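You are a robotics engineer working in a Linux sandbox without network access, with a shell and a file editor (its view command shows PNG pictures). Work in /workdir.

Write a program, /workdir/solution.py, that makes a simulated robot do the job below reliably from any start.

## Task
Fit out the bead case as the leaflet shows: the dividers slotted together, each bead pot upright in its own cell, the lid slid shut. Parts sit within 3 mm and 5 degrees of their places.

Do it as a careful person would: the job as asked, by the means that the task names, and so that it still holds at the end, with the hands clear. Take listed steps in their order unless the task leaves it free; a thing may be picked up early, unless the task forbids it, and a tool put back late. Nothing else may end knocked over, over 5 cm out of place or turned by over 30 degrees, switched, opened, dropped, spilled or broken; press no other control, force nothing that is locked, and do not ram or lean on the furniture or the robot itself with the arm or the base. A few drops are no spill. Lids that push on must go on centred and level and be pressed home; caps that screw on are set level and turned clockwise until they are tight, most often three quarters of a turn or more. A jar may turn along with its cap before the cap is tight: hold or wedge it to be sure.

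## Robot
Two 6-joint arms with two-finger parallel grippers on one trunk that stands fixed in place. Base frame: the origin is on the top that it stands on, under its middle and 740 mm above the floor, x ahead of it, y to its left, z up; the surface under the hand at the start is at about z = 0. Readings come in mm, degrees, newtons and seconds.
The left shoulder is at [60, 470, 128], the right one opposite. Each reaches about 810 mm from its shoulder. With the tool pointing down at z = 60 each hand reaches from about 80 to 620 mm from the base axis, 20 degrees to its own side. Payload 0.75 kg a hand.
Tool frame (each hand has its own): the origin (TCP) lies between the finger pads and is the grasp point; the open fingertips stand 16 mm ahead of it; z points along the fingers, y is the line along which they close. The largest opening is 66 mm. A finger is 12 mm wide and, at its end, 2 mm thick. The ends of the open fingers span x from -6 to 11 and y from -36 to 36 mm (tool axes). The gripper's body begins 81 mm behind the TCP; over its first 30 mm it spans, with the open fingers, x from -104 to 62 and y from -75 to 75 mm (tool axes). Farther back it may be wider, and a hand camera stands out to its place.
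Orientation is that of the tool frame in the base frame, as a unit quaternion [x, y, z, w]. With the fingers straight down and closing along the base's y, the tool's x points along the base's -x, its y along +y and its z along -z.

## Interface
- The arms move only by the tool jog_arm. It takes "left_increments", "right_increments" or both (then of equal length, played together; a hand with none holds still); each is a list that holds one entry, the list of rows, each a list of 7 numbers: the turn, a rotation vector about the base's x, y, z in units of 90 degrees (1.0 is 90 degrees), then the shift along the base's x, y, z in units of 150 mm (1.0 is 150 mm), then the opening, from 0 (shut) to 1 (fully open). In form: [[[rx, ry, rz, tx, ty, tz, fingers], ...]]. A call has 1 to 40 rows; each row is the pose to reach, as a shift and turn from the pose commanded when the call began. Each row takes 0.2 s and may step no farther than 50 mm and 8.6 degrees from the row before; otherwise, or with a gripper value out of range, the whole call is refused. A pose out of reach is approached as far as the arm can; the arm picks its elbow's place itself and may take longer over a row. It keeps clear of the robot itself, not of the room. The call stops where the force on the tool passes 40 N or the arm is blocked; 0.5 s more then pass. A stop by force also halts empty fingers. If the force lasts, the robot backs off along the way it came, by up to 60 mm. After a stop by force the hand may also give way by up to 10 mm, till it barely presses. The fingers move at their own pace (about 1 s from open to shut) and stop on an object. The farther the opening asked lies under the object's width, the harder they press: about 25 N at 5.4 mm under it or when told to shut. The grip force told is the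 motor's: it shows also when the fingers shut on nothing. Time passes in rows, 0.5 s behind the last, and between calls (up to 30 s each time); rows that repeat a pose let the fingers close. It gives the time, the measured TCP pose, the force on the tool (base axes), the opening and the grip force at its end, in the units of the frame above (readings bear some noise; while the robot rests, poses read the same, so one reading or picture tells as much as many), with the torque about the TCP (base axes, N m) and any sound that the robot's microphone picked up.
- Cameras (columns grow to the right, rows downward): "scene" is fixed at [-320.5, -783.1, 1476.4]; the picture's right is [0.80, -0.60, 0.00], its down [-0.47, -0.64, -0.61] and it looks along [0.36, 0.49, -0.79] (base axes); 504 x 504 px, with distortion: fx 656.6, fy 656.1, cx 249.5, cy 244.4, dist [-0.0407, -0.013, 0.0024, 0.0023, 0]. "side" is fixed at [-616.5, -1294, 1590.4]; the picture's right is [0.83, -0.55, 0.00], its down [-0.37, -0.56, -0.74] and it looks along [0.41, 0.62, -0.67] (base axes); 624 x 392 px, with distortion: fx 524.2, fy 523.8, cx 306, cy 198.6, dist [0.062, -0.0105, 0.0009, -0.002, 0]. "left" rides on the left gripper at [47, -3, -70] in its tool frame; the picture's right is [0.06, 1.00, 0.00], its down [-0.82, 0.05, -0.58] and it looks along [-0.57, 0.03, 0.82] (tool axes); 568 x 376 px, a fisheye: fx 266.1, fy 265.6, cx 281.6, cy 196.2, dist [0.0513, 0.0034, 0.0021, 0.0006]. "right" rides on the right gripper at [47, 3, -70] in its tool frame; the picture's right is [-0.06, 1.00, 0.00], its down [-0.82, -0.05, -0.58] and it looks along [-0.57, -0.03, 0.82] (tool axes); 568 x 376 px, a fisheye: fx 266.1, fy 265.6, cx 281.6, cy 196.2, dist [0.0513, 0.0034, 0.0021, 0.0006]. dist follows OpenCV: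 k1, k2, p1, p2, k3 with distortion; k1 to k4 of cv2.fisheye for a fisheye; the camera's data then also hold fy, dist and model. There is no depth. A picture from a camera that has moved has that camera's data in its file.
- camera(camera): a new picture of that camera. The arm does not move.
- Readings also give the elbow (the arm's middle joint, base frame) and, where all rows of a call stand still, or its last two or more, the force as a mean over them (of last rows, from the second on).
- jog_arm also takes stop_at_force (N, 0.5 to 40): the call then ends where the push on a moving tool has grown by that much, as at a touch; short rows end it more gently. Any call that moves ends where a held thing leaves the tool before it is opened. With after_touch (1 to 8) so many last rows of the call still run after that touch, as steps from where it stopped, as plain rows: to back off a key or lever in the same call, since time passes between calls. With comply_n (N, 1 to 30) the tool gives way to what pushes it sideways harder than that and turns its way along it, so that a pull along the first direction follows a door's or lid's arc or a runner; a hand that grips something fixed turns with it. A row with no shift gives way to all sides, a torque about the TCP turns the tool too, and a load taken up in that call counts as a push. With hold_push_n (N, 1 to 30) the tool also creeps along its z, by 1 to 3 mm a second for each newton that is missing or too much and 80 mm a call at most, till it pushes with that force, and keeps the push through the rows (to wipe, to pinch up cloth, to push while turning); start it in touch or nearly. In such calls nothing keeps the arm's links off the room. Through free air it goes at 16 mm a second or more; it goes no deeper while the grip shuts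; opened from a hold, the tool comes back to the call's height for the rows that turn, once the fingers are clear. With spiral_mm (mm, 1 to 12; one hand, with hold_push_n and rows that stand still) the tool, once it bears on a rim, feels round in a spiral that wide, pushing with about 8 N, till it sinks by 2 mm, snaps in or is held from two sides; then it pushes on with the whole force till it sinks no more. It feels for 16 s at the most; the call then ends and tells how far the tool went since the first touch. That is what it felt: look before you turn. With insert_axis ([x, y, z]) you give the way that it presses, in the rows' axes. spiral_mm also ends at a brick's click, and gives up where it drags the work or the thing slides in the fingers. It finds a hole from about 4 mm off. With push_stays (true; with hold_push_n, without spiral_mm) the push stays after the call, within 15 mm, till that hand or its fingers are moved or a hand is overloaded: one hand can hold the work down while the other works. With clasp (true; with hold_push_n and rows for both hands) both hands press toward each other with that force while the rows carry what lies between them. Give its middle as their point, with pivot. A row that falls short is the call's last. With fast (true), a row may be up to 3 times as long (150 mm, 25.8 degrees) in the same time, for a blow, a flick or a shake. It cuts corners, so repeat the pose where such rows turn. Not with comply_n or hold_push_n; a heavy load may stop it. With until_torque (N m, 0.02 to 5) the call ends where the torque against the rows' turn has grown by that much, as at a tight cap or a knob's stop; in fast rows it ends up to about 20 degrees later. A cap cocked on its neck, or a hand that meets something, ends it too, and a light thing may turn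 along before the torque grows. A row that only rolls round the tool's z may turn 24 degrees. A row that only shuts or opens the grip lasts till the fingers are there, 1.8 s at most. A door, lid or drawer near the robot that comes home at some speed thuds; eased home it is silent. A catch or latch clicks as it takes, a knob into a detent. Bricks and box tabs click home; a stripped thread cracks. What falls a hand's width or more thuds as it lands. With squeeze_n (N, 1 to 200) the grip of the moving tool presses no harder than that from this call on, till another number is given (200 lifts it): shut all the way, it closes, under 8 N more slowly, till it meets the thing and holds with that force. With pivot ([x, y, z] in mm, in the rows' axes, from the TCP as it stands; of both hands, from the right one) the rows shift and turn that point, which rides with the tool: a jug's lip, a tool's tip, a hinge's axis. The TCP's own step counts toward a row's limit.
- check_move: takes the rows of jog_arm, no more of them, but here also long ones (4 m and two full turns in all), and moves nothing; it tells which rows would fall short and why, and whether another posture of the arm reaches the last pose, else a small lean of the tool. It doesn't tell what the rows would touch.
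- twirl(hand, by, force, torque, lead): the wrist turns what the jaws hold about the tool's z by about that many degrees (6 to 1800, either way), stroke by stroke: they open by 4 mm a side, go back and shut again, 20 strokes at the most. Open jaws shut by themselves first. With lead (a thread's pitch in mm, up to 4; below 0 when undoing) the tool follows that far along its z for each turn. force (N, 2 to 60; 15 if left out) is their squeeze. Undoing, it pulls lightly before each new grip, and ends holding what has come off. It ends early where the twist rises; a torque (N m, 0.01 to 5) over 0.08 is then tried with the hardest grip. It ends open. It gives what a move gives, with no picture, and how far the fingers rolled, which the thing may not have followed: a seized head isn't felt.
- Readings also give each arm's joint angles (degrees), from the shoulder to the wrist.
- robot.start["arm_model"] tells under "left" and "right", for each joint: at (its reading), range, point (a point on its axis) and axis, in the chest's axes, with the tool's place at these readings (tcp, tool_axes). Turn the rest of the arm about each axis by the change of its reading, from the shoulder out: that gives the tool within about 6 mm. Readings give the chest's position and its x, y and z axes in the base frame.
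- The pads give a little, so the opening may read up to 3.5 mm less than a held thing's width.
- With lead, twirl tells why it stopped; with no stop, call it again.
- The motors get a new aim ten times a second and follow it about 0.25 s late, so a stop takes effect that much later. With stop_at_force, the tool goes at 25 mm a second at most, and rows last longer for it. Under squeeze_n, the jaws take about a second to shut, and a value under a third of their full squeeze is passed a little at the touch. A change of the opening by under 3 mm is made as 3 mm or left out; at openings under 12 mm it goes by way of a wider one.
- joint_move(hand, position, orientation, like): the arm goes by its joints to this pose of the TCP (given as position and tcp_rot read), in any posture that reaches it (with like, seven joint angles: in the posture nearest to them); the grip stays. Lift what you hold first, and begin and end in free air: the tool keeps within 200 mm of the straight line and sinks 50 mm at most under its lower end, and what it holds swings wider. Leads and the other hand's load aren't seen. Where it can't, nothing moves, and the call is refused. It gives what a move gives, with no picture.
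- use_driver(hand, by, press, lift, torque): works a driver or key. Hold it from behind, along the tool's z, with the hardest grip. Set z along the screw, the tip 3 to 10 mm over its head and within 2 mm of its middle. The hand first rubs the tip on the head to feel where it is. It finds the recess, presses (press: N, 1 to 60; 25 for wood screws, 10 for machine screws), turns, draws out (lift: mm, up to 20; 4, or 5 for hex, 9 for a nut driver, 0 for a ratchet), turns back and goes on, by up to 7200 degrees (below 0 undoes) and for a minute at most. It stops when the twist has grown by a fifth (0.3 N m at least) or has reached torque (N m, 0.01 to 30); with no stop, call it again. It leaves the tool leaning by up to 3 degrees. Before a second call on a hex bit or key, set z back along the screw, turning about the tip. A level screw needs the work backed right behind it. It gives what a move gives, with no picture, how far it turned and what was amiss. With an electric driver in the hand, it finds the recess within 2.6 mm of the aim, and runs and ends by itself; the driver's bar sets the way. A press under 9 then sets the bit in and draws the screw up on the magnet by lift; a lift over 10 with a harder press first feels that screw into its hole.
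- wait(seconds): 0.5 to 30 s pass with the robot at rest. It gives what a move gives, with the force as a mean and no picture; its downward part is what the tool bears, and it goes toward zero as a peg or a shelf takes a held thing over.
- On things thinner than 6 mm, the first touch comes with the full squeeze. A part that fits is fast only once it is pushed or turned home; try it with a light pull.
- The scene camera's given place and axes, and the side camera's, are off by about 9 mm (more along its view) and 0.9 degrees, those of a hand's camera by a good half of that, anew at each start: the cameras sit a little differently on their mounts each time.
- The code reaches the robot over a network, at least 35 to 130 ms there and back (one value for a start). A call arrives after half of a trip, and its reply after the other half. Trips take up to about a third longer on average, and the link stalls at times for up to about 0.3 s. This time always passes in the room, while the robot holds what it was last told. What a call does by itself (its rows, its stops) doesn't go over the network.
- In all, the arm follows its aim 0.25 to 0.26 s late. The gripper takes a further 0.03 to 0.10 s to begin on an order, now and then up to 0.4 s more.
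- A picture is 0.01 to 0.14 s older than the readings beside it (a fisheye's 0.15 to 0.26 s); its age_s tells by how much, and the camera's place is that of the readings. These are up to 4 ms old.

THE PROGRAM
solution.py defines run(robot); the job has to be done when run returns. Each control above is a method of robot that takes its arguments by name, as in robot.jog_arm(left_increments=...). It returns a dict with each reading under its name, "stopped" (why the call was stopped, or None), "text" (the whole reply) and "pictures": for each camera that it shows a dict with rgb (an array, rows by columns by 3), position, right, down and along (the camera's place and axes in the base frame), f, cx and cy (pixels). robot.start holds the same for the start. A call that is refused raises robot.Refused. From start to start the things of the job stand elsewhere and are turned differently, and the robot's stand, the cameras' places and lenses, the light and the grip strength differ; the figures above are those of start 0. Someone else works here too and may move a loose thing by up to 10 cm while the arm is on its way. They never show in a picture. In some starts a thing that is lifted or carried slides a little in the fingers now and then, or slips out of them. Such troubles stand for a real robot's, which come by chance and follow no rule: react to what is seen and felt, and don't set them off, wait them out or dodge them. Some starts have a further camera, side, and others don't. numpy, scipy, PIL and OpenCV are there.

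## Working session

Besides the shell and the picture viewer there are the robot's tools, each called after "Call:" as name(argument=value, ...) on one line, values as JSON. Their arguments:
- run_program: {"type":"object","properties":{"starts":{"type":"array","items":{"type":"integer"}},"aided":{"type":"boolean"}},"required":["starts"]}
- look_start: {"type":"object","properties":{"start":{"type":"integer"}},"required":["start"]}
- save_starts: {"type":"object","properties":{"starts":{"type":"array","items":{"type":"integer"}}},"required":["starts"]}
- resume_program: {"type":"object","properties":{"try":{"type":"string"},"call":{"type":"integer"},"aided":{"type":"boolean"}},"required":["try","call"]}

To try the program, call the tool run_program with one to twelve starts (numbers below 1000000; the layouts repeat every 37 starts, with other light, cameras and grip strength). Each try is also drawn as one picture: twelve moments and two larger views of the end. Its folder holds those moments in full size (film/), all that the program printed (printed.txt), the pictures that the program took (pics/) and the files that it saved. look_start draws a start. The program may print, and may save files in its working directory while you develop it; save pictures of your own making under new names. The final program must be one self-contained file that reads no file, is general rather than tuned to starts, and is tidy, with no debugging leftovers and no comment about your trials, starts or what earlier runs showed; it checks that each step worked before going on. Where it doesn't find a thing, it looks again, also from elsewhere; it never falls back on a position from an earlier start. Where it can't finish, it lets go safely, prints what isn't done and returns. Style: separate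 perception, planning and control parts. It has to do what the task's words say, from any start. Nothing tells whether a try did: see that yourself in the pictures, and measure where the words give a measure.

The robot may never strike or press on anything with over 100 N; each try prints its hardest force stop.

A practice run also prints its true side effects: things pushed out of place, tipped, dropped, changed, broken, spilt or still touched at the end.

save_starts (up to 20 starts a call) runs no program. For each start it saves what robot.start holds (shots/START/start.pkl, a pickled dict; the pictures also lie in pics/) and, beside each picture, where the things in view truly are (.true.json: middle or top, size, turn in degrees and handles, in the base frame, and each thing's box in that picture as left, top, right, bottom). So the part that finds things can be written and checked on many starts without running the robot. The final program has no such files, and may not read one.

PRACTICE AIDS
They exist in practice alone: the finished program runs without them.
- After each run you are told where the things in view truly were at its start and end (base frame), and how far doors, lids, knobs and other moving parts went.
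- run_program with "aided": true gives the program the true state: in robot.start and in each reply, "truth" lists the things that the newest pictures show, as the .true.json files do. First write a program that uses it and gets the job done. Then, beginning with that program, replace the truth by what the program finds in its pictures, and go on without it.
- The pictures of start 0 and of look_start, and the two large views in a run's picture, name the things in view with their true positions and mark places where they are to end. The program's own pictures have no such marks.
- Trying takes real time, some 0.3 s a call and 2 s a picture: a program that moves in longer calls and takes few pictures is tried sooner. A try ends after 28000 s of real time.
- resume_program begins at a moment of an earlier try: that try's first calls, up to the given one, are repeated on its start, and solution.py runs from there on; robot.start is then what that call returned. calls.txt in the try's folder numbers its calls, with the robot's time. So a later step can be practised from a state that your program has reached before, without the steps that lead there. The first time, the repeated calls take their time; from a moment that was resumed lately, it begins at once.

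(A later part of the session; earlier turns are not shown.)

```bash
cd /workdir && cat src/80_job*
```

```text
# ======================================================================================
# The job: fitting out the case
# ======================================================================================

ATTEMPTS = 14
DIVIDER_STAGES = (57, 48, 39, 31, 21, 10, -1)
FIRST_BAR, LAST_BAR, SEATED_DEGREES = 1.8, 2.7, 3.5


class Job:
    def __init__(self, robot):
        self.world = world = World({side: Arm(side, robot.start) for side in SIDES})
        self.planner = Planner(world, lambda side, *way: self.hands[side].drive.permits(*way))
        link = Link(robot, world)
        self.hands = {side: Hand(link, self.planner, side) for side in SIDES}
        self.scout = Scout(world, self.planner, self.hands)
        self.steps = dict([*zip(world.long, LONG_SLOTS), *zip(world.short, SHORT_SLOTS), *zip(world.pots, CELLS),
                           (world.lid, LID_SHUT)])
        self.bars = dict.fromkeys(self.steps, FIRST_BAR)

    def prepare(self):
        self.scout.survey()
        for thing in (*self.world.long, *self.world.short, self.world.lid):
            self.planner.note_stand(thing)

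    def offset(self, thing, place):
        """How far a part is from a place in the case, in mm and degrees."""
        relation = inverse(self.world.case.pose() @ place) @ thing.pose()
        relation[2, 3] = max(relation[2, 3], 0)
        if thing.shape.slim and abs(relation[1, 3]) < 5:
            relation[1, 3] = 0
        angle = lean(relation) if is_pot(thing) else min(apart(spin, relation)[1] for spin in handling(thing).spins)
        return np.linalg.norm(relation[:3, 3]), angle

    def seated(self, thing):
        """Whether a part sits in its place."""
        if thing.carrier is not self.world.case:
            return False
        distance, angle = self.offset(thing, self.steps[thing])
        return distance < self.bars[thing] and angle < SEATED_DEGREES

    def plan(self, thing):
        case = self.world.case.pose()
        if is_pot(thing):
            waystations = self.planner.pot_waystations(thing)
        else:
            kin = next(group for group in (self.world.long, self.world.short, [thing]) if thing in group)
            waystations = [case @ self.steps[other] for other in kin if other is not thing and not self.seated(other)]
            waystations += [self.planner.stands[thing][0]] * (thing.shape.slim and thing.carrier is not None)
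        return self.planner.route(thing, case @ self.steps[thing], waystations)

    def fit(self, thing):
        """Brings a part to its place, by as many moves and new tries as it takes."""
        upset = False
        for _ in range(ATTEMPTS):
            if self.seated(thing):
                break
            try:
                if upset:
                    self.withdraw()
                    if not (self.lid_engaged() and isinstance(thing.carrier, Wrist)):
                        self.scout.take_stock(self.world.pots if is_pot(thing) else [thing])
                upset = False
                if not self.seated(thing):
                    self.move(thing)
            except Trouble as trouble:
                print(f"Trying the {thing.name} again:", trouble)
                upset = True
        self.bars[thing] = LAST_BAR
        if not self.seated(thing):
            raise Trouble(f"the {thing.name} cannot be brought to its place")

    def move(self, thing):
        """Brings a part to its place or one move nearer to it."""
        held = isinstance(thing.carrier, Wrist)
        if thing.carrier is self.world.case:
            self.bars[thing] = min(self.bars[thing] + 0.2, LAST_BAR)
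        if not held:
            self.scout.search()
            if is_pot(thing) and on_side(thing.pose()):
                self.scout.examine_lying(thing)
        try:
            move = self.plan(thing)
        except Trouble:
            if held and is_pot(thing):
                self.let_go(self.hands[thing.carrier.side])
                self.withdraw()
                thing.lose()
            raise
        hand = self.scout.alone(move.side)
        if not held:
            self.pick(hand, thing, move)
        if thing is self.world.lid:
            self.slide_in(hand, thing, move)
        else:
            self.set_down(hand, thing, move)

    def withdraw(self):
        """Brings low hands straight up; empty fingers open a little first."""
        for hand in self.hands.values():
            load = hand.load
            points = apply(load.pose(), load.shape.skin) if load else apply(hand.wrist.pose(), TIP[None])
            if not load and hand.drive.opening == 0:
                hand.drive.set_fingers(max(hand.wrist.gap + 6, 14))
            if points[:, 2].min() < SAFE_HEIGHT - 4 and not (load is self.world.lid and self.lid_engaged()):
                hand.lift(SAFE_HEIGHT + 5 - points[:, 2].min())

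    def pick(self, hand, thing, move):
        grip, planned = move.take.spin @ move.grip.pose, thing.pose()
        self.planner.failures.append((hand.side, planned @ grip))
        above_top = apply(planned, thing.shape.skin)[:, 2].max() - apply(planned @ grip, TIP)[2] + 9
        hand.travel_to(shift(z=move.take.rise) @ planned @ grip, move.take.gap)
        for height in (above_top, 0):
            view = self.scout.look(hand)
            if thing.carrier is self.world.case:
                self.scout.confirm([view], self.world.case)
            seen = self.scout.confirm([view], thing)
            if (seen is False or seen is None and height == 0) and (is_pot(thing) or thing.carrier is None):
                thing.lose()
            if any(part.local is None for part in self.world.parts) or apart(planned, thing.pose())[0] > 8:
                raise Trouble("something has been moved")
            if apart(planned, thing.pose())[1] > 90:
                raise Trouble(f"the {thing.name} is the other way up")
            hand.slide(shift(z=height) @ thing.pose() @ grip)
            if not hand.settle(shift(z=height) @ thing.pose() @ grip, 1.2, 1.5 if height == 0 else 3):
                raise Trouble("the fingers land on something")
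        hand.grasp(thing, move.take.spin, move.grip)
        if not (thing is self.world.lid and self.lid_engaged()):
            hand.lift(move.take.rise)
        self.planner.failures.pop()

    def measure(self, thing, *hands):
        """Sees how a held part sits in the fingers and where the case is; gives the views."""
        views, case = [self.scout.look(hand) for hand in hands], self.world.case
        if self.scout.confirm(views, case) is False and (not is_pot(thing) or apart(thing.pose(), case.pose())[0] < 130):
            raise Trouble("the case does not show where it was")
        if not self.scout.confirm(views, thing):
            raise Trouble(f"the {thing.name} does not show where it should be")
        return views

    def set_down(self, hand, thing, move):
        world, helper = self.world, self.hands[self.world.other(hand.side)]
        inside = world.ground(move.pose[:3, 3]) > BOARD_TOP
        support = world.case if inside else world.board
        place = inverse(support.pose()) @ move.pose

        def goal(height):
            return shift(z=height) @ support.pose() @ place @ move.leave.spin @ hand.grip()

        hand.travel_to(goal(move.leave.rise))
        eyes = [hand]
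        if not is_pot(thing) and self.scout.watch(helper.side, [thing, world.case], other_at=[hand.wrist.readings(goal(0))]):
            eyes = [helper, hand]
        views = self.measure(thing, *eyes)
        if not is_pot(thing):
            world.align(views, thing)
        if np.greater(apart(move.grip.pose, hand.grip()), (4, 5)).any():
            raise Trouble(f"the {thing.name} sits otherwise in the fingers than planned")
        if is_pot(thing):
            self.lower_pot(hand, goal)
            pose = shift(*(thing.pose() - support.pose() @ place)[:2, 3]) @ support.pose() @ place
            doubt = lying_doubt(2, 2) if on_side(pose) else level_doubt(1.5, 0.1, 0.25)
        else:
            self.lower_divider(hand, goal, eyes)
            pose, doubt = thing.pose(), free_doubt(1, 1)
        hand.drive.set_fingers(move.leave.gap)
        thing.put(pose, doubt, support if inside else None)
        hand.lift(move.leave.rise)
        self.measure(thing, *eyes)

    def lower_pot(self, hand, goal):
        """Measures a pot for the last time above the dividers, which hide it farther down."""
        hand.slide(goal(30), 5.0)
        self.measure(hand.load, hand)
        hand.settle(goal(30), 0.8, 2.5, 3)
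        hand.slide(goal(5), 5.0)
        hand.settle(goal(5), 0.8, 2.5, 4)
        hand.slide(goal(-1), 5.0, touching=True)
        hand.settle(goal(-1), 1.0, 2.0, 3)

    def lower_divider(self, hand, goal, eyes):
        """Goes down by stages; a divider that catches and tips in the fingers is levelled a stage higher."""
        stage = 0
        for _ in range(3 * len(DIVIDER_STAGES)):
            height, grip = DIVIDER_STAGES[stage], hand.grip()
            hand.slide(goal(height), 5.0, touching=height < 25)
            self.measure(hand.load, *eyes)
            if apart(grip, hand.grip())[1] > 1.8:
                stage = max(stage - 1, 0)
                continue
            hand.settle(goal(height), 0.8 if height > 25 else 1.2, 2.0, 4)
            stage += 1
            if stage == len(DIVIDER_STAGES):
                return
        hand.slide(goal(DIVIDER_STAGES[stage]), 5.0, touching=True)
        raise Trouble(f"the {hand.load.name} keeps catching on something")

    def lid_out(self):
        """How far the lid is from being shut, along its grooves."""
        return -(inverse(self.world.case.pose() @ LID_SHUT) @ self.world.lid.pose())[1, 3]

    def lid_engaged(self):
        lid = self.world.lid
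        return lid.local is not None and self.lid_out() < LID_AT_MOUTH - 2 and self.offset(lid, shift(y=-self.lid_out()) @ LID_SHUT)[0] < 5

    def lid_goal(self, hand, out, height):
        return self.world.case.pose() @ shift(0, -out, height) @ LID_SHUT @ hand.grip()

    def brace(self, helper):
        """Sets the fingertips behind the case, which would otherwise slide away before the lid."""
        case = self.world.case
        helper.travel_to(case.pose() @ shift(0, 12, 45) @ BRACE)
        for away in (shift(0, 7, 18), shift(0, 2, 0)):
            self.scout.confirm([self.scout.look(helper)], case)
            helper.slide(case.pose() @ away @ BRACE)
        helper.settle(case.pose() @ BRACE, 1.0, 3.0)

    def slide_in(self, hand, lid, move):
        world, helper = self.world, self.hands[self.world.other(hand.side)]
        goal = functools.partial(self.lid_goal, hand)
        if not self.lid_engaged():
            hand.travel_to(goal(LID_AT_MOUTH + 14, 25))
            self.scout.watch(helper.side, [lid, world.case], other_at=[hand.wrist.readings(goal(LID_AT_MOUTH, 0))])
            for out in (LID_AT_MOUTH + 9, LID_AT_MOUTH + 5):
                self.measure(lid, helper, hand)
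                hand.slide(goal(out, MOUTH_MIDDLE))
                hand.settle(goal(out, MOUTH_MIDDLE), 1.2, 1.5)
            self.measure(lid, helper, hand)
        self.brace(helper)
        try:
            if not self.lid_engaged():
                self.enter(hand, helper)
            self.push_home(hand, helper)
            hand.slide(hand.wrist.pose(), touching=True)
            if not self.lid_engaged():
                raise Trouble("the lid is not in its grooves")
            hand.drive.set_fingers(move.leave.gap)
            lid.put(world.case.pose() @ shift(y=-self.lid_out()) @ LID_SHUT, (0.05, 0.05, 0.2, 0.3, 1, 0.2), world.case)
            hand.lift(45)
        finally:
            helper.slide(shift(0, 10, 45) @ helper.wrist.pose(), touching=True)
        self.measure(lid, helper, hand)

    def enter(self, hand, helper):
        """Leads the lid's nose over the sill and under the lips of the grooves; draws back where it catches."""
        goal = functools.partial(self.lid_goal, hand)
        for _ in range(6):
            self.measure(self.world.lid, helper, hand)
            hand.settle(goal(LID_AT_MOUTH + 2.5, MOUTH_MIDDLE), 1.0, 1.0, 8)
            for depth, height, least in ((4, MOUTH_MIDDLE, 1.7), (14, 1.2, 6)):
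                hand.slide(goal(LID_AT_MOUTH - depth, height), 2.0, touching=True)
                if self.lid_out() > LID_AT_MOUTH - least:
                    break
                self.measure(self.world.lid, helper, hand)
            if self.lid_out() < LID_AT_MOUTH - 6:
                return
            hand.slide(goal(LID_AT_MOUTH + 6, MOUTH_MIDDLE), touching=True)
        raise Trouble("the lid does not enter its grooves")

    def push_home(self, hand, helper):
        """Pushes the lid on in stages, and a little harder where it lags."""
        beyond = 4.0
        while (out := self.lid_out()) > 0.8 and beyond < 18:
            aim = max(out - 45, 0)
            hand.slide(self.lid_goal(hand, aim - beyond, 0.8), 5.0, touching=True)
            self.measure(self.world.lid, helper, hand)
            beyond += 4 * (out - self.lid_out() < 5)

    def let_go(self, hand):
        """Lays a held part down at the roomiest place that the hand gets to; a lid in its grooves stays there."""
        load, tool, solids = hand.load, hand.wrist.pose(), self.planner.obstacles(hand.load)
        points = apply(load.pose(), load.shape.skin)
        foot = (*points[:, :2].mean(0), points[:, 2].min() - 1)
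        places = [] if load is self.world.lid and self.lid_engaged() else self.planner.free_places(load)
        poses = [shift(*place[:3, 3] - foot) @ tool for place in places]
        rooms = [(self.planner.clearance(hand.side, q, hand.wrist.gap, solids, apply(inverse(tool), points)), k)
                 for k, pose in enumerate(poses) if (q := self.planner.reach(hand.side, pose)) is not None]
        for _, k in sorted(rooms, reverse=True):
            try:
                self.scout.alone(hand.side).travel_to(shift(z=SAFE_HEIGHT) @ poses[k])
                hand.slide(poses[k], touching=True)
                break
            except Trouble as trouble:
                print("Trying another place:", trouble)
        hand.drive.set_fingers(hand.wrist.gap + 10)
        load.put(load.pose(), free_doubt(2, 2))
        load.fell = True

    def clear_away(self):
        """Leaves both hands empty and out of the way, as far as that can be done."""
        steps = [self.withdraw, *(functools.partial(self.let_go, hand) for hand in self.hands.values() if hand.load),
                 self.withdraw, *(hand.park for hand in self.hands.values())]
        for step in steps:
            try:
                step()
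            except Trouble as trouble:
                print("While clearing away:", trouble)

    def run(self):
        world = self.world
        try:
            self.prepare()
            for group in (world.long + world.short, world.pots, [world.lid]):
                for _ in range(3):
                    if not all(map(self.seated, group)):
                        for thing in group:
                            self.fit(thing)
                        self.scout.take_stock(group)
        except Exception as trouble:
            print("Giving up:", trouble)
        self.clear_away()
        undone = [thing.name for thing in self.steps if not self.seated(thing)]
        print("Not done: " + ", ".join(undone) if undone else "Done.")


def run(robot):
    Job(robot).run()
```

```bash
cd /workdir && cat src/50_world*; cat exp/flip.py
```

```text
# ======================================================================================
# Perception: finding the things of the job
# ======================================================================================

SIDES = ("left", "right")
BOARD_TOP, CASE_FLOOR, DIVIDER_HIGH, LID_REST = 12.0, 5.2, 14.0, 8.0
WOOD_RGB, USUAL_GAINS = np.array([162.0, 138.0, 103.0]), np.array([1.035, 1.0, 0.99])
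WOOD, GREEN_MAT = Colour(0.062, 0.12, 25, 255, 0.75), Colour(-0.09, -0.016, 15, 100, 0.6)
PALE_WOOD, DARK_WOOD = Colour(0.02, 0.067, 60, 255, 0.8), Colour(0.07, 0.075, 0, 95, 0.5)
GLOSSY_DARK_WOOD = Colour(0.07, 0.05, 0, 130, 0.2)
POT_COLOURS = {"red": Colour(0.38, 0.17, 20, 255, 0.45), "orange": Colour(0.235, 0.255, 30, 255, 0.5),
               "yellow": Colour(0.07, 0.32, 40, 255, 0.45), "green": Colour(-0.28, 0.08, 25, 255, 0.35),
               "teal": Colour(-0.26, -0.13, 30, 255, 0.38), "blue": Colour(-0.075, -0.31, 25, 255, 0.4),
               "purple": Colour(0.115, -0.22, 25, 255, 0.45), "pink": Colour(0.205, 0.015, 50, 255, 0.5),
               "white": Colour(-0.008, -0.004, 75, 255, cast=0.02)}
PLAIN, BEADY = 0.75, 1.45
LEANINGS = ((0, 360), (35, 60), (70, 40), (110, 40), (145, 60), (180, 360))
CASE_RIM = np.r_[lattice((-80, 80), np.linspace(-80, 80, 9), (58,)), lattice(np.linspace(-70, 70, 9), (92,), (58,))]


def level_doubt(across, about, up=0.1):
    """The doubt about a thing that stands on a level top."""
    return np.array([0.05, 0.05, about, across, across, up])


def lying_doubt(across, about):
    """The doubt about a pot on its side; its own x axis points down."""
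    return np.array([about, 1.0, 0.1, 0.6, across, across])


def free_doubt(across, about):
    return np.array([about] * 3 + [across] * 3, float)


def is_pot(thing):
    return isinstance(thing.shape, PotShape)


class View:
    """A hand camera's picture together with the arms' readings at that moment."""

    def __init__(self, world, side, data):
        self.side, self.data, self.wrist = side, data, world.wrists[side]
        self.q, self.gap = self.wrist.q, self.wrist.gap
        self.other = world.wrists[world.other(side)]
        self.other_q, self.other_gap = self.other.q, self.other.gap
        self.develop(world.gains[side])

    def develop(self, gains):
        self.gains, self.picture = gains, Picture(self.data, gains)
        self.picture.mask_fingers(inverse(self.wrist.mount()), self.gap)

    def camera(self, value=None):
        return self.wrist.camera(value, self.q)

    def locate(self, points, blocked=None):
        """The pixels of points in the room, and which of them show."""
        in_view = apply(inverse(self.camera()), points)
        pixels = self.picture.project(in_view)
        seen = (Picture.sample(self.picture.room, pixels) > 2) & (in_view[..., 2] > 20)
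        if blocked:
            seen[seen] = ~blocked(in_view[seen])
        return pixels, seen

    def fullness(self, points):
        """Grows with the share of the points that show and with their nearness."""
        return self.locate(points)[1].mean() / math.dist(self.camera()[:3, 3], points.mean(0))


def fullest(views, thing):
    """Some views, in the order of how well they may show a thing."""
    points = apply(thing.pose(), thing.shape.skin)
    return sorted(views, key=lambda view: -view.fullness(points))


class Mosaic:
    """Several views laid over each other on level planes, within a region (x0, x1, y0, y1)."""

    def __init__(self, views, region, step, screen=lambda view: None):
        self.views, self.screens, self.step, self.planes = views, [screen(view) for view in views], step, {}
        self.xs, self.ys = np.arange(region[0], region[1], step), np.arange(region[2], region[3], step)

    def plane(self, z):
        """For each sighting of a grid point: the point's number, its colour, its knots and a weight."""
        if z not in self.planes:
            points, sightings = lattice(self.xs, self.ys, [z]), []
            for view, blocked in zip(self.views, self.screens):
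                pixels, seen = view.locate(points, blocked)
                distances = np.linalg.norm(points[seen] - view.camera()[:3, 3], axis=1)
                samples = (Picture.sample(image, pixels[seen]) for image in (view.picture.rgb, view.picture.knots))
                sightings.append((np.flatnonzero(seen), *samples, np.minimum(1, (300 / distances) ** 3)))
            self.planes[z] = [np.concatenate(column) for column in zip(*sightings)]
        return self.planes[z]

    def sweep(self, thing, heights, yaws, most):
        """The level poses that best suit a thing's look, the best first."""
        inside, around, size = thing.shape.inside, thing.shape.around, (len(self.xs), len(self.ys))
        points = np.r_[inside, around]
        shares = np.r_[np.full(len(inside), 1 / len(inside)), np.full(len(around), -0.7 / max(len(around), 1))]
        rim = math.ceil(np.hypot(*points[:, :2].T).max() / self.step) + 1
        scores = np.zeros((len(heights), len(yaws), *size))
        for (h, height), z in itertools.product(enumerate(heights), np.unique(points[:, 2])):
            numbers, colours, knots, weights = self.plane(height + z)
            likeness = thing.colour.likeness(colours) * (knots if is_pot(thing) else 1)
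            total = np.bincount(numbers, weights * (likeness - 0.2), math.prod(size))
            layer = np.pad((total / (0.3 + np.bincount(numbers, weights, math.prod(size)))).reshape(size), rim)
            chosen = points[:, 2] == z
            for k, yaw in enumerate(yaws):
                cells = np.rint(apply(turn(z=yaw), points[chosen])[:, :2] / self.step).astype(int) + rim
                for (i, j), share in zip(cells, shares[chosen]):
                    scores[h, k] += share * layer[i:i + size[0], j:j + size[1]]
        poses, apart_by = [], np.clip(np.ptp(inside, axis=0)[:2] * 0.7, 22, 60) * (0.6 if thing.shape.slim else 1, 1)
        while len(poses) < most and scores.max() > 0.08:
            h, k, i, j = np.unravel_index(np.argmax(scores), scores.shape)
            poses.append(shift(self.xs[i], self.ys[j], heights[h]) @ turn(z=yaws[k]))
            offsets = apply(inverse(poses[-1]), lattice(self.xs, self.ys, [0]))[:, :2] / apart_by
            scores[..., np.linalg.norm(offsets, axis=1).reshape(size) < 1] = -1
        return poses


class World:
    """Everything that the program knows of the room, learnt from the hand cameras."""

    def __init__(self, arms):
        self.belief = Belief()
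        self.wrists = {side: Wrist(self.belief, side, arms[side]) for side in SIDES}
        self.gains, self.casts = {side: np.ones(3) for side in SIDES}, {side: [] for side in SIDES}
        thing = functools.partial(Thing, self.belief)
        self.case, self.board = thing("case", case_shape(), WOOD), thing("board", board_shape(), GREEN_MAT)
        self.lid = thing("lid", lid_shape(), DARK_WOOD)
        self.long = [thing(f"long divider {k}", divider_shape(174.6, 30, 1), PALE_WOOD) for k in (1, 2)]
        self.short = [thing(f"short divider {k}", divider_shape(150.4, 26, -1), GLOSSY_DARK_WOOD) for k in (1, 2)]
        self.pots = [thing(f"{name} pot", PotShape(), colour) for name, colour in POT_COLOURS.items()]
        self.parts = [*self.long, *self.short, self.lid, *self.pots]

    @staticmethod
    def other(side):
        return SIDES[side == "left"]

    def note(self, reply):
        for side, wrist in self.wrists.items():
            wrist.note(wrist.arm.joints(reply), reply[side + "_finger_gap"])

    def placed(self, *without):
        """The loose things whose places are known, as placed solids."""
        return [(thing.pose(), thing.shape) for thing in (self.case, *self.parts)
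                if thing.local is not None and thing not in without]

    def screen(self, view, thing=None, fixtures=()):
        """A test for points, in the camera's frame, that the other arm, another thing or a fixture hides."""
        back, arm = inverse(view.camera()), view.other.solids(view.other_q, view.other_gap)
        placed = [(back @ pose, solid) for pose, solid in (*self.placed(thing), *arm, *fixtures)]
        placed = [(inverse(pose), apply(pose, solid.middle), solid) for pose, solid in placed]

        def blocked(points):
            result, rays = np.zeros(len(points), bool), unit(points)
            for relation, middle, solid in placed:
                near = np.flatnonzero(middle @ middle - np.maximum(rays @ middle, 0) ** 2 < solid.radius ** 2)
                if len(near):
                    result[near] |= solid.hides(apply(relation, points[near]), relation[:3, 3], 0.4)
            return result
        return blocked

    @staticmethod
    def relation(view, thing):
        """A thing's pose in a camera as a function of the unknowns, and the blocks it uses."""
        names = list(dict.fromkeys([*view.wrist.names, (view.side, "mount"), *thing.names]))
        return (lambda value: inverse(view.camera(value)) @ thing.pose(value)), names

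    def see(self, view, thing, enough):
        """Fits a thing near where it is expected, and learns from a good fit. None if it does not show."""
        if not view.locate(apply(thing.pose(), thing.shape.skin))[1].any():
            return None
        pose_of, names = self.relation(view, thing)
        expected, spread = self.belief.predict(pose_of, names)
        uncalibrated = thing is self.case and spread[0, 0] + spread[1, 1] > 0.6
        tracker = track_widely if uncalibrated else track
        fit = tracker(view.picture, thing.shape, thing.colour, expected, 1.5 * spread, self.screen(view, thing))
        if fit is None or fit.count < thing.shape.least:
            return None
        if fit.quality >= enough:
            self.belief.absorb(pose_of, names, fit)
        return fit

    def follow(self, views, thing, roams, enough):
        """Fits a thing that may have moved by one of the roams, preferring the first ones.

        Gives the quality of the fit, or None if no view shows the thing."""
        before, outcomes, counts = self.belief.save(), [], []
        for rank, roam in enumerate(roams):
            thing.loosen(roam)
            fits = [fit for view in views if (fit := self.see(view, thing, enough - 0.05))]
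            if fits:
                counts.append(sum(fit.count for fit in fits))
                quality = np.average([fit.quality for fit in fits], weights=[fit.count * (fit.quality + 0.01) for fit in fits])
                quality *= min(1, counts[-1] / (0.8 * counts[0]))
                outcomes.append((quality - 0.07 * rank, quality, self.belief.save()))
            self.belief.restore(before)
            if not outcomes or max(outcome[0] for outcome in outcomes) > 0.72 - 0.14 * rank:
                break
        _, quality, after = max(outcomes, key=lambda outcome: outcome[0], default=(0, None, before))
        if outcomes and quality >= enough:
            self.belief.restore(after)
        return quality

    def align(self, views, divider):
        """A divider's long edges fit anywhere along it; tries where on that line its ends and slots fit too."""
        offsets, scores, spread = np.arange(-33, 34, 3), 0, np.diag(np.square([0.2, 0.5, 0.2, 0.4, 1.0, 0.4]))
        for view in views:
            expected, blocked = inverse(view.camera()) @ divider.pose(), self.screen(view, divider)
            fits = [track(view.picture, divider.shape, divider.colour, expected @ shift(y=y), spread, blocked) for y in offsets]
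            scores += np.array([(fit.quality - 0.25) * fit.count if fit else 0 for fit in fits])
        if abs(offset := offsets[np.argmax(scores + 4 * (offsets == 0))]) > 3:
            divider.put(divider.pose() @ shift(y=offset), (1, 0.5, 0.3, 0.5, 2.5, 0.5), divider.carrier)
            for view in views:
                self.see(view, divider, 0.25)

    def vagueness(self, view, thing):
        """How far off, in mm, a thing's outline might be after a fit in this view."""
        trace = Trace(view.picture, thing.shape, inverse(view.camera()) @ thing.pose(), self.screen(view, thing))
        lever = np.r_[[math.radians(thing.shape.radius)] * 3, 1, 1, 1]
        weight = trace.weight(np.minimum(trace.share, 1)) / np.outer(lever, lever) + np.eye(6) / 9
        return math.sqrt(np.linalg.inv(weight).trace())

    def see_fingers(self, view):
        """Learns how the camera sits on the hand from the fingers in its picture."""
        pose_of, names = (lambda value: inverse(view.wrist.mount(value))), [(view.side, "mount")]
        fit = track(Picture(view.data), fingers_shape(view.gap), WOOD, *self.belief.predict(pose_of, names))
        if fit is None or fit.quality < 0.5:
            return False
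        self.belief.absorb(pose_of, names, fit)
        view.develop(view.gains)
        return True

    def balance(self, view):
        """Learns a camera's colour cast from the case's rim; a part of that cast is only the light there."""
        pixels, seen = view.locate(apply(self.case.pose(), CASE_RIM))
        colours = Picture.sample(view.picture.rgb, pixels[seen]) / view.gains
        if len(colours) > 8 and np.median(colours, 0).max() < 240:
            gains = (WOOD_RGB / np.median(colours, 0)) ** 0.6 * USUAL_GAINS ** 0.4
            self.casts[view.side].append(gains / gains.mean())
            self.gains[view.side] = np.median(self.casts[view.side], 0)

    def recalibrate(self, views):
        """Fits all views anew and learns the arms' errors again, linearised at what is known now."""
        facts, now = [], self.belief.value()
        for view in views:
            view.develop(self.gains[view.side])
            pose_of, names = (lambda value, wrist=view.wrist: inverse(wrist.mount(value))), [(view.side, "mount")]
            if view.gap > 60 and sum(fact[2] == names for fact in facts) < 3:
                fit = track(Picture(view.data), fingers_shape(view.gap), WOOD, pose_of(now), np.eye(6))
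                facts.append((view, pose_of, names, fit))
            for thing, doubt in ((self.case, free_doubt(3.5, 0.85)), (self.board, free_doubt(1.7, 0.4))):
                pose_of, names = self.relation(view, thing)
                fit = track(view.picture, thing.shape, thing.colour, pose_of(now), np.diag(doubt ** 2), self.screen(view, thing))
                facts.append((view, pose_of, names, fit))
        readings = [(wrist, wrist.q, wrist.gap) for wrist in self.wrists.values()]
        for _ in range(2):
            around = self.belief.mean.copy()
            for wrist in self.wrists.values():
                wrist.forget()
            for thing in (self.case, self.board):
                self.belief.reset(thing.name, level_doubt(30, 10))
            for view, pose_of, names, fit in facts:
                view.wrist.note(view.q, view.gap)
                if fit is not None and fit.quality > 0.58 and fit.count > 60:
                    self.belief.absorb(pose_of, names, fit, around)
            for wrist, q, gap in readings:
                wrist.note(q, gap)

    def adopt(self, thing, guesses, views, enough=0.5, good=1.0, looks=3):
        """Tries guesses (pose, doubt) in the fullest views and keeps the best; gives its quality."""
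        before = self.belief.save()
        best, best_quality = (thing.local, thing.carrier, before), 0.0
        for pose, doubt in guesses:
            self.belief.restore(before)
            thing.put(pose, doubt)
            seen = {}
            for view in fullest(views, thing):
                if fit := self.see(view, thing, 0.35):
                    seen[view] = fit.quality
                if len(seen) == looks or max(seen.values(), default=1) < (0.25, 0.4)[len(seen) > 1]:
                    break
            quality = np.mean(list(seen.values())) - 0.05 / len(seen) if seen else 0.0
            if quality > max(best_quality, enough) and self.plausible(thing, seen):
                best, best_quality = (thing.local, None, self.belief.save()), quality
                if quality >= good:
                    break
        thing.local, thing.carrier, after = best
        self.belief.restore(after)
        return best_quality

    def plausible(self, thing, views):
        """A part lies within no other, a divider is not the board's rim and hides the mat, a pot has its own colour."""
        if thing not in self.parts:
            return True
        if Solids(self.placed(thing)).gap(apply(thing.pose(), thing.shape.inside)) < (4 if thing.shape.slim else 1):
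            return False
        if thing.shape.slim:
            colours = np.concatenate([self.colours(view, thing) for view in views])
            bare = np.sum(GREEN_MAT.distance(colours) < np.minimum(thing.colour.distance(colours), 2))
            return bare < 0.2 * len(colours) and abs(abs(apply(inverse(self.board.pose()), thing.pose()[:3, 3])[0]) - 158) > 10
        paints = [paint for view in views if (paint := self.paint(view, thing)) is not None] if is_pot(thing) else []
        return not paints or min(self.pots, key=lambda pot: pot.colour.distance(np.array(paints)).mean()) is thing

    def colours(self, view, thing):
        """The colours at those of a thing's inner points that show."""
        pixels, seen = view.locate(apply(thing.pose(), thing.shape.inside), self.screen(view, thing))
        return Picture.sample(view.picture.rgb, pixels[seen])

    def paint(self, view, pot):
        """The colour that a pot shows; None if it is mostly hidden."""
        colours = self.colours(view, pot)
        return np.median(colours, 0) if len(colours) > 0.8 * len(pot.shape.inside) else None

    def cap_evidence(self, view, pot):
        """Above zero if the end that is taken for the cap has the neck line and no beads."""
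        eye = apply(inverse(pot.pose()), view.camera()[:3, 3])
        angles = math.atan2(eye[1], eye[0]) + np.linspace(-0.8, 0.8, 25)
        heights = np.arange(6.0, 17.1, 0.5)
        marks = []
        for end in (1, -1):
            points = np.array([[(17 * math.cos(a), 17 * math.sin(a), end * z) for z in heights] for a in angles])
            pixels, seen = view.locate(apply(pot.pose(), points))
            if not seen.all():
                return 0.0
            change = np.diff(np.log(Picture.sample(view.picture.rgb, pixels) + 10), axis=1)
            common = change.mean(0)
            marks.append(np.abs(common[heights[1:] < 13]).mean() - np.abs(change - common)[:, heights[1:] > 12].mean())
        return 100 * (marks[0] - marks[1])

    def mottle(self, view, pot):
        """How mottled a pot's nearer end is, even in its smoothest direction; None if it does not show well."""
        eye = apply(inverse(pot.pose()), view.camera()[:3, 3])
        distance, grid = np.linalg.norm(eye), np.arange(-13, 13.1, 0.5)
        if distance > 200 or abs(eye[2]) - pot.shape.HALF < 0.55 * distance:
            return None
        points = lattice(grid, grid, [math.copysign(pot.shape.HALF, eye[2])])
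        pixels, seen = view.locate(apply(pot.pose(), points), self.screen(view, pot))
        colours, middle = Picture.sample(view.picture.rgb, pixels), np.hypot(*points[:, :2].T) < 10.5
        if seen[middle].mean() < 0.8 or pot.colour.distance(np.median(colours[seen & middle], 0)) > 3.5:
            return None
        level = cv2.GaussianBlur(np.log(colours.mean(1) + 15).reshape(len(grid), -1), (0, 0), 2.0)
        bends = (np.roll(level, step, (0, 1)) + np.roll(level, np.negative(step), (0, 1)) - 2 * level
                 for step in ((4, 0), (0, 4), (3, 3), (3, -3)))
        return 100 * min(np.median(np.abs(bend.ravel()[seen & middle])) for bend in bends)

    def reversed_in(self, view, pot):
        """Whether a view shows beads where a pot's cap should be, or a plain cap where its bottom should be."""
        mottle = self.mottle(view, pot)
        if mottle is None:
            return False
        return mottle > BEADY if apply(inverse(pot.pose()), view.camera()[:3, 3])[2] > 0 else mottle < PLAIN

    def ground(self, point):
        """The height of what lies under a point: the case's floor, the board or the table."""
        for thing, half, height in ((self.case, (76, 88), BOARD_TOP + CASE_FLOOR), (self.board, (160, 400), BOARD_TOP)):
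            if (np.abs(apply(inverse(thing.pose()), point)[:2]) < half).all():
                return height
        return 0.0

    def pot_guesses(self, pot, mosaic, fixtures):
        """A pot stands or lies where its colour shows; one that fell may also be on its cap or lean on something."""
        fixed, loose = Solids(fixtures), Solids(self.placed())
        spots = [pose[:3, 3] for pose in mosaic.sweep(pot, (24, 34, 44, 54, 64) if pot.fell else [24], [0], 40)]
        spots = [spot for spot in spots if fixed.gap(spot * [(1, 1, 0.2)]) > 12 and loose.gap(spot + [(0, 0, 5)]) > 8]
        for spot in spots[:8]:
            place = shift(*spot[:2], self.ground(spot))
            yield from ((place @ shift(z=20) @ turn(y=tilt), level_doubt(5, 0.1, 0.4)) for tilt in (0, 180)[:1 + pot.fell])
            yield from ((place @ shift(z=17.7) @ turn(z=yaw) @ turn(y=90), lying_doubt(5, 18)) for yaw in range(0, 360, 45))
        for spot, (tilt, step) in itertools.product(spots[:2 * pot.fell], LEANINGS):
            for yaw in range(0, 360, step):
                yield shift(*spot + (0, 0, 4)) @ turn(z=yaw) @ turn(y=tilt), np.array([15, 15, 1, 6, 6, 6])

    def find_case(self, view, x, y):
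        """Looks through a view for the case, somewhere about a point."""
        mosaic = Mosaic([view], (x - 260, x + 260, y - 380, y + 380), 5.0)
        poses = mosaic.sweep(self.case, [BOARD_TOP], range(-30, 31, 6), 3)
        return self.adopt(self.case, [(pose, level_doubt(15, 5)) for pose in poses], [view], enough=0.55, looks=1) > 0

    def find(self, things, views, region, fixtures):
        """Looks through views for things whose places are not known."""
        mosaic = Mosaic(views, region, 3.5, lambda view: self.screen(view, None, fixtures))
        yaws = heading(self.board.pose()) + np.arange(-12, 13, 4)
        for thing in things:
            if is_pot(thing):
                guesses = list(self.pot_guesses(thing, mosaic, fixtures))
            else:
                height = BOARD_TOP + (LID_REST if thing is self.lid else DIVIDER_HIGH)
                guesses = [(pose, level_doubt(4, 2.5)) for pose in mosaic.sweep(thing, [height], yaws, 8)]
            if self.adopt(thing, guesses, views, enough=0.38, good=0.68 if thing.fell else 0.52) and thing.shape.slim:
                self.align(fullest(views, thing)[:3], thing)
class _P: plan=None
_fit3=Job.fit
def fit3(job,thing):
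    w=job.world
    if _P.plan is None:
        st=job._start; rng=np.random.default_rng(int(abs(st['left_position'][0])*1000+abs(st['right_position'][1])*10)+int(st['pictures']['left']['rgb'].sum()))
        _P.plan=dict(zip(rng.choice(9,2,replace=False).tolist(),('board','cell'))); _log('FLIPPLAN',_P.plan)
    kind=_P.plan.pop(w.pots.index(thing),None) if thing in w.pots else None
    if kind:
        _log('=== INJECT',thing.name,kind); pick=0
        for _ in range(7):
            try:
                held=isinstance(thing.carrier,Wrist)
                if not held:
                    job.scout.search()
                    if on_side(thing.pose()): job.scout.examine_lying(thing)
                    if lean(thing.pose())>150 and (kind=='board' or thing.carrier is w.case): break
                places=job.planner.free_places(thing)
                ws=[p@shift(z=20)@turn(y=t) for p in places[:5] for t in(0,180)]+[p@shift(z=17.8)@turn(z=yaw)@turn(y=90) for p in places[:3] for yaw in range(0,360,60)]
                target=w.case.pose()@job.steps[thing]@turn(y=180) if kind=='cell' else places[pick]@shift(z=20)@turn(y=180)
                move=job.planner.route(thing,target,ws); hand=job.scout.alone(move.side)
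                if not held: job.pick(hand,thing,move)
                job.set_down(hand,thing,move)
            except Trouble as t:
                _log('   inject trouble',t); pick+='no hand' in str(t)
                try: job.withdraw()
                except Trouble: pass
        if thing.local is not None and not isinstance(thing.carrier,Wrist) and lean(thing.pose())>150:
            thing.turn_over(); thing.fell=True; kind=='cell' and thing.lose(); _log('=== MISLED',thing.name); _print('misled about',thing.name,kind)
    return _fit3(job,thing)
Job.fit=fit3
```

```bash
cd /workdir && cat src/70_scout*
```

```text
# ======================================================================================
# The job: looking around
# ======================================================================================

STANDING_ROAMS = [level_doubt(0.1, 0.05, 0.02), level_doubt(4, 2), level_doubt(18, 9)]
LYING_ROAMS = [lying_doubt(0.3, 0.5), lying_doubt(5, 5)]
HELD_ROAMS = [(0.1, 0.3, 0.1, 0.15, 0.05, 0.15), (0.7, 5, 0.7, 3, 0.3, 3), (2, 18, 2, 9, 0.5, 9)]
OVERVIEWS = (("right", -40), ("left", 100), ("right", -220), ("left", 280))


class Scout:
    """Takes the cameras to where they can find, measure and check things."""

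    def __init__(self, world, planner, hands):
        self.world, self.planner, self.hands, self.blank = world, planner, hands, {}

    def look(self, hand):
        """Takes a picture; pots that it shows to be gone from their places count as lost."""
        view, world = hand.picture(), self.world
        for pot in world.pots if world.lid.carrier is None else ():
            if pot.local is not None and pot.carrier in (None, world.case) and apart(view.camera(), pot.pose())[0] < 330:
                paint = world.paint(view, pot)
                if paint is not None and pot.colour.distance(paint) > 3.5 and not ((fit := world.see(view, pot, 1)) and fit.quality > 0.3):
                    pot.lose()
        return view

    def visit(self, side, target, merit, distances, **options):
        """Brings a camera to the best place that it can get to for a look at a target."""
        for q in self.planner.vantages(self.blank[side], target, merit, distances, **options)[:4]:
            try:
                self.hands[side].travel(q)
                return self.look(self.hands[side])
            except Trouble as trouble:
                print("Looking from elsewhere:", trouble)
        return None

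    def alone(self, side):
        """Parks the other hand; this one makes way first if need be."""
        hand, other = self.hands[side], self.hands[self.world.other(side)]
        try:
            other.park()
        except Trouble:
            hand.park()
            other.park()
        return hand

    def calibrate(self):
        """Finds the case and learns both arms' errors from views of it."""
        world, case, views = self.world, self.world.case, []
        for hand in self.hands.values():
            hand.park()
        for side, y in OVERVIEWS * 2:
            if case.local is None:
                hand = self.alone(side)
                hand.travel(hand.wrist.arm.solve(shift(290, y, 270) @ downward()))
                view = self.own_fingers(hand)
                world.find_case(view, 315, y)
        if case.local is None:
            raise Trouble("the case was not found")
        for side in sorted(SIDES, key=lambda side: side != view.side):
            views += self.study_case(self.alone(side))
        for view in views:
            view.develop(world.gains[view.side])
        x, y = case.pose()[:2, 3]
        mosaic = Mosaic(views, (x - 280, x + 280, y - 600, y + 600), 5.0, world.screen)
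        poses = mosaic.sweep(world.board, [BOARD_TOP], heading(case.pose()) + np.arange(-6, 7, 2), 3)
        if not world.adopt(world.board, [(pose, level_doubt(6, 1.5)) for pose in poses], views, good=0.6, looks=6):
            raise Trouble("the board was not found")
        world.recalibrate(views)
        self.planner.explored = True
        return views

    def own_fingers(self, hand):
        """Takes a picture and learns from it how the camera sits on the hand."""
        view = self.blank[hand.side] = hand.picture()
        self.world.see_fingers(view)
        return view

    def study_case(self, hand, wanted=8):
        """Looks at the case from above, then in very different postures; begins anew if the views disagree."""
        world, case, views, postures, misfits = self.world, self.world.case, [], [], 0
        middle = apply(case.pose(), (0, 0, 40))
        above = shift(middle[0] - 35, middle[1] + math.copysign(60, hand.wrist.arm.shoulder[1]), 270) @ downward()
        hand.travel(next(q for share in np.linspace(0, 1, 9) if (q := self.planner.reach(
            hand.side, between(above, hand.wrist.pose(q=self.planner.rest(hand.side)), share))) is not None))
        view = self.own_fingers(hand)

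        def merit(view):
            novelty = min(np.linalg.norm((view.q - q) * (2, 1.5, 1, 1, 1, 0.5)) for q in postures)
            return min(view.locate(apply(case.pose(), case.shape.skin))[1].mean(), 0.85) + 0.001 * min(novelty, 25 * len(postures) + 25)

        for _ in range(5 * wanted):
            postures.append(hand.wrist.q)
            if view and (fit := world.see(view, case, 0.58)) and fit.quality >= 0.58:
                world.balance(view)
                views.append(view)
                if len(views) == wanted:
                    return views
            elif view and (misfits := misfits + 1) in (2, 6):
                views.clear()
                hand.wrist.forget()
                world.see_fingers(view)
            view = self.visit(hand.side, apply(case.pose(), (0, 0, 40)), merit, (200, 290), slant=20)
        raise Trouble(f"the {hand.side} camera does not show the case well")

    def cover(self, points, views, distances):
        """Adds views until each of the points has been seen from near, as far as the arms allow."""
        def shown(view):
            rays = points - view.camera()[:3, 3]
            length = np.linalg.norm(rays, axis=1)
            near = (length < 1.25 * distances[1]) & (rays[:, 2] < -0.68 * length)
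            return near & view.locate(points + (0, 0, 20))[1] & view.locate(points, self.world.screen(view))[1]

        views, unseen = list(views), np.ones(len(points), bool)
        for view in views:
            unseen &= ~shown(view)
        while unseen.any():
            first = points[unseen][np.argmin(points[unseen, 1])]
            around = unseen & (np.linalg.norm(points - first, axis=1) < 170)
            side = SIDES[bool(points[around, 1].mean() < 0)]
            self.alone(side)
            view = self.visit(side, points[around].mean(0), lambda view: shown(view) @ (unseen + 2.0 * around), distances)
            unseen &= np.linalg.norm(points - first, axis=1) > 45
            if view:
                views.append(view)
                unseen &= ~shown(view)
        return views

    def comb(self, distances, radius=math.inf, views=()):
        """Looks for the parts whose places are not known, within a radius of where they were."""
        world, fixtures = self.world, self.planner.fixtures()
        missing = [thing for thing in world.parts if thing.local is None]
        points = apply(world.board.pose(), lattice(np.arange(-240, 241, 30), np.arange(-420, 511, 30), [15]))
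        points = points[Solids(fixtures + world.placed()).distances(points).min(0) > 8]
        if radius < math.inf:
            places = [thing.last_seen[:2] for thing in missing if thing.last_seen is not None]
            points = points[[any(math.dist(point[:2], place) < radius for place in places) for point in points]]
        if missing and len(points) and (views := self.cover(points, views, distances)):
            low, high = points.min(0) - 50, points.max(0) + 50
            world.find(missing, views, (low[0], high[0], low[1], high[1]), fixtures)

    def search(self):
        """Finds the parts whose places are not known: near where they were, then everywhere, ever closer."""
        self.comb((190, 250), 135)
        for distances in ((270, 330), (190, 240), (160, 210)):
            self.comb(distances)
        missing = [thing.name for thing in self.world.parts if thing.local is None]
        if missing:
            raise Trouble("not found: " + ", ".join(missing))

    def survey(self):
        """Finds everything; the dividers are told apart only in a closer look."""
        self.comb((270, 330), views=self.calibrate())
        for divider in self.world.long + self.world.short:
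            if divider.local is not None:
                divider.lose()
        self.search()

    def watch(self, side, things, distances=(170, 300), **options):
        """Brings a camera to where it measures some things best."""
        middle = np.mean([apply(thing.pose(), thing.shape.middle) for thing in things], 0)
        return self.visit(side, middle, lambda view: -sum(self.world.vagueness(view, thing) for thing in things),
                          distances, slant=35, aside=0.6, **options)

    def confirm(self, views, thing, may_turn=True):
        """Whether the views show a thing about where it is expected; None if it is out of their sight."""
        held, pose, is_case = isinstance(thing.carrier, Wrist), thing.pose(), thing is self.world.case
        enough = 0.46 if is_case else 0.24 if not is_pot(thing) else 0.28 if held or lean(pose) > 30 else 0.35
        roams = HELD_ROAMS if held else LYING_ROAMS if on_side(pose) else STANDING_ROAMS[:2 + is_case]
        quality = self.world.follow(views, thing, roams, enough)
        if may_turn and is_pot(thing) and any(self.world.reversed_in(view, thing) for view in views):
            thing.turn_over()
            return self.confirm(views, thing, may_turn=False)
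        return None if quality is None else quality >= enough

    def take_stock(self, things):
        """Checks where the case is, and that those of the things that were put in it are still there."""
        world, case = self.world, self.world.case
        free = [side for side in SIDES if self.hands[side].load is None]
        if len(free) < 2 and self.confirm([self.look(hand) for hand in self.hands.values()], case):
            return
        for side in sorted(free, key=lambda side: side != self.nearest_side(case)) * 2:
            self.alone(side)
            view = self.watch(side, [case, *(thing for thing in things if thing.carrier is case)], (170, 240))
            if view and (self.confirm([view], case) or world.find_case(view, *case.pose()[:2, 3])):
                for thing in things:
                    if thing.carrier is case and not self.confirm([view], thing):
                        self.inspect(side, thing)
                return
        raise Trouble("the case does not show")

    def inspect(self, side, thing):
        """Looks twice from near for a thing in the case before it counts as lost."""
        for _ in range(2):
            view = self.watch(side, [thing], (130, 200))
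            if view:
                self.confirm([view], self.world.case)
            if view is None or thing.local is None or self.confirm([view], thing) is not False:
                return
        thing.lose()

    def nearest_side(self, thing):
        return min(SIDES, key=lambda side: np.linalg.norm(self.world.wrists[side].arm.shoulder - thing.pose()[:3, 3]))

    def examine_lying(self, pot):
        """Takes a close look at a pot on its side to be sure which end is the cap."""
        side, evidence = self.nearest_side(pot), 0.0
        self.alone(side)
        for _ in range(3):
            view = self.watch(side, [pot], (150, 200))
            if view is None or pot.local is None:
                raise Trouble(f"the {pot.name} does not show")
            pose = pot.pose()
            if not self.world.adopt(pot, [(pose @ flip, lying_doubt(3, 10)) for flip in (turn(), turn(x=180))], [view], 0.3):
                pot.lose()
                raise Trouble(f"the {pot.name} has been moved")
            evidence = evidence * np.sign(pose[:3, 2] @ pot.pose()[:3, 2]) + self.world.cap_evidence(view, pot)
            if evidence < 0:
                pot.put(pot.pose() @ turn(x=180), lying_doubt(1.5, 3))
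                evidence = -evidence
            if evidence > 1.5:
                break
```

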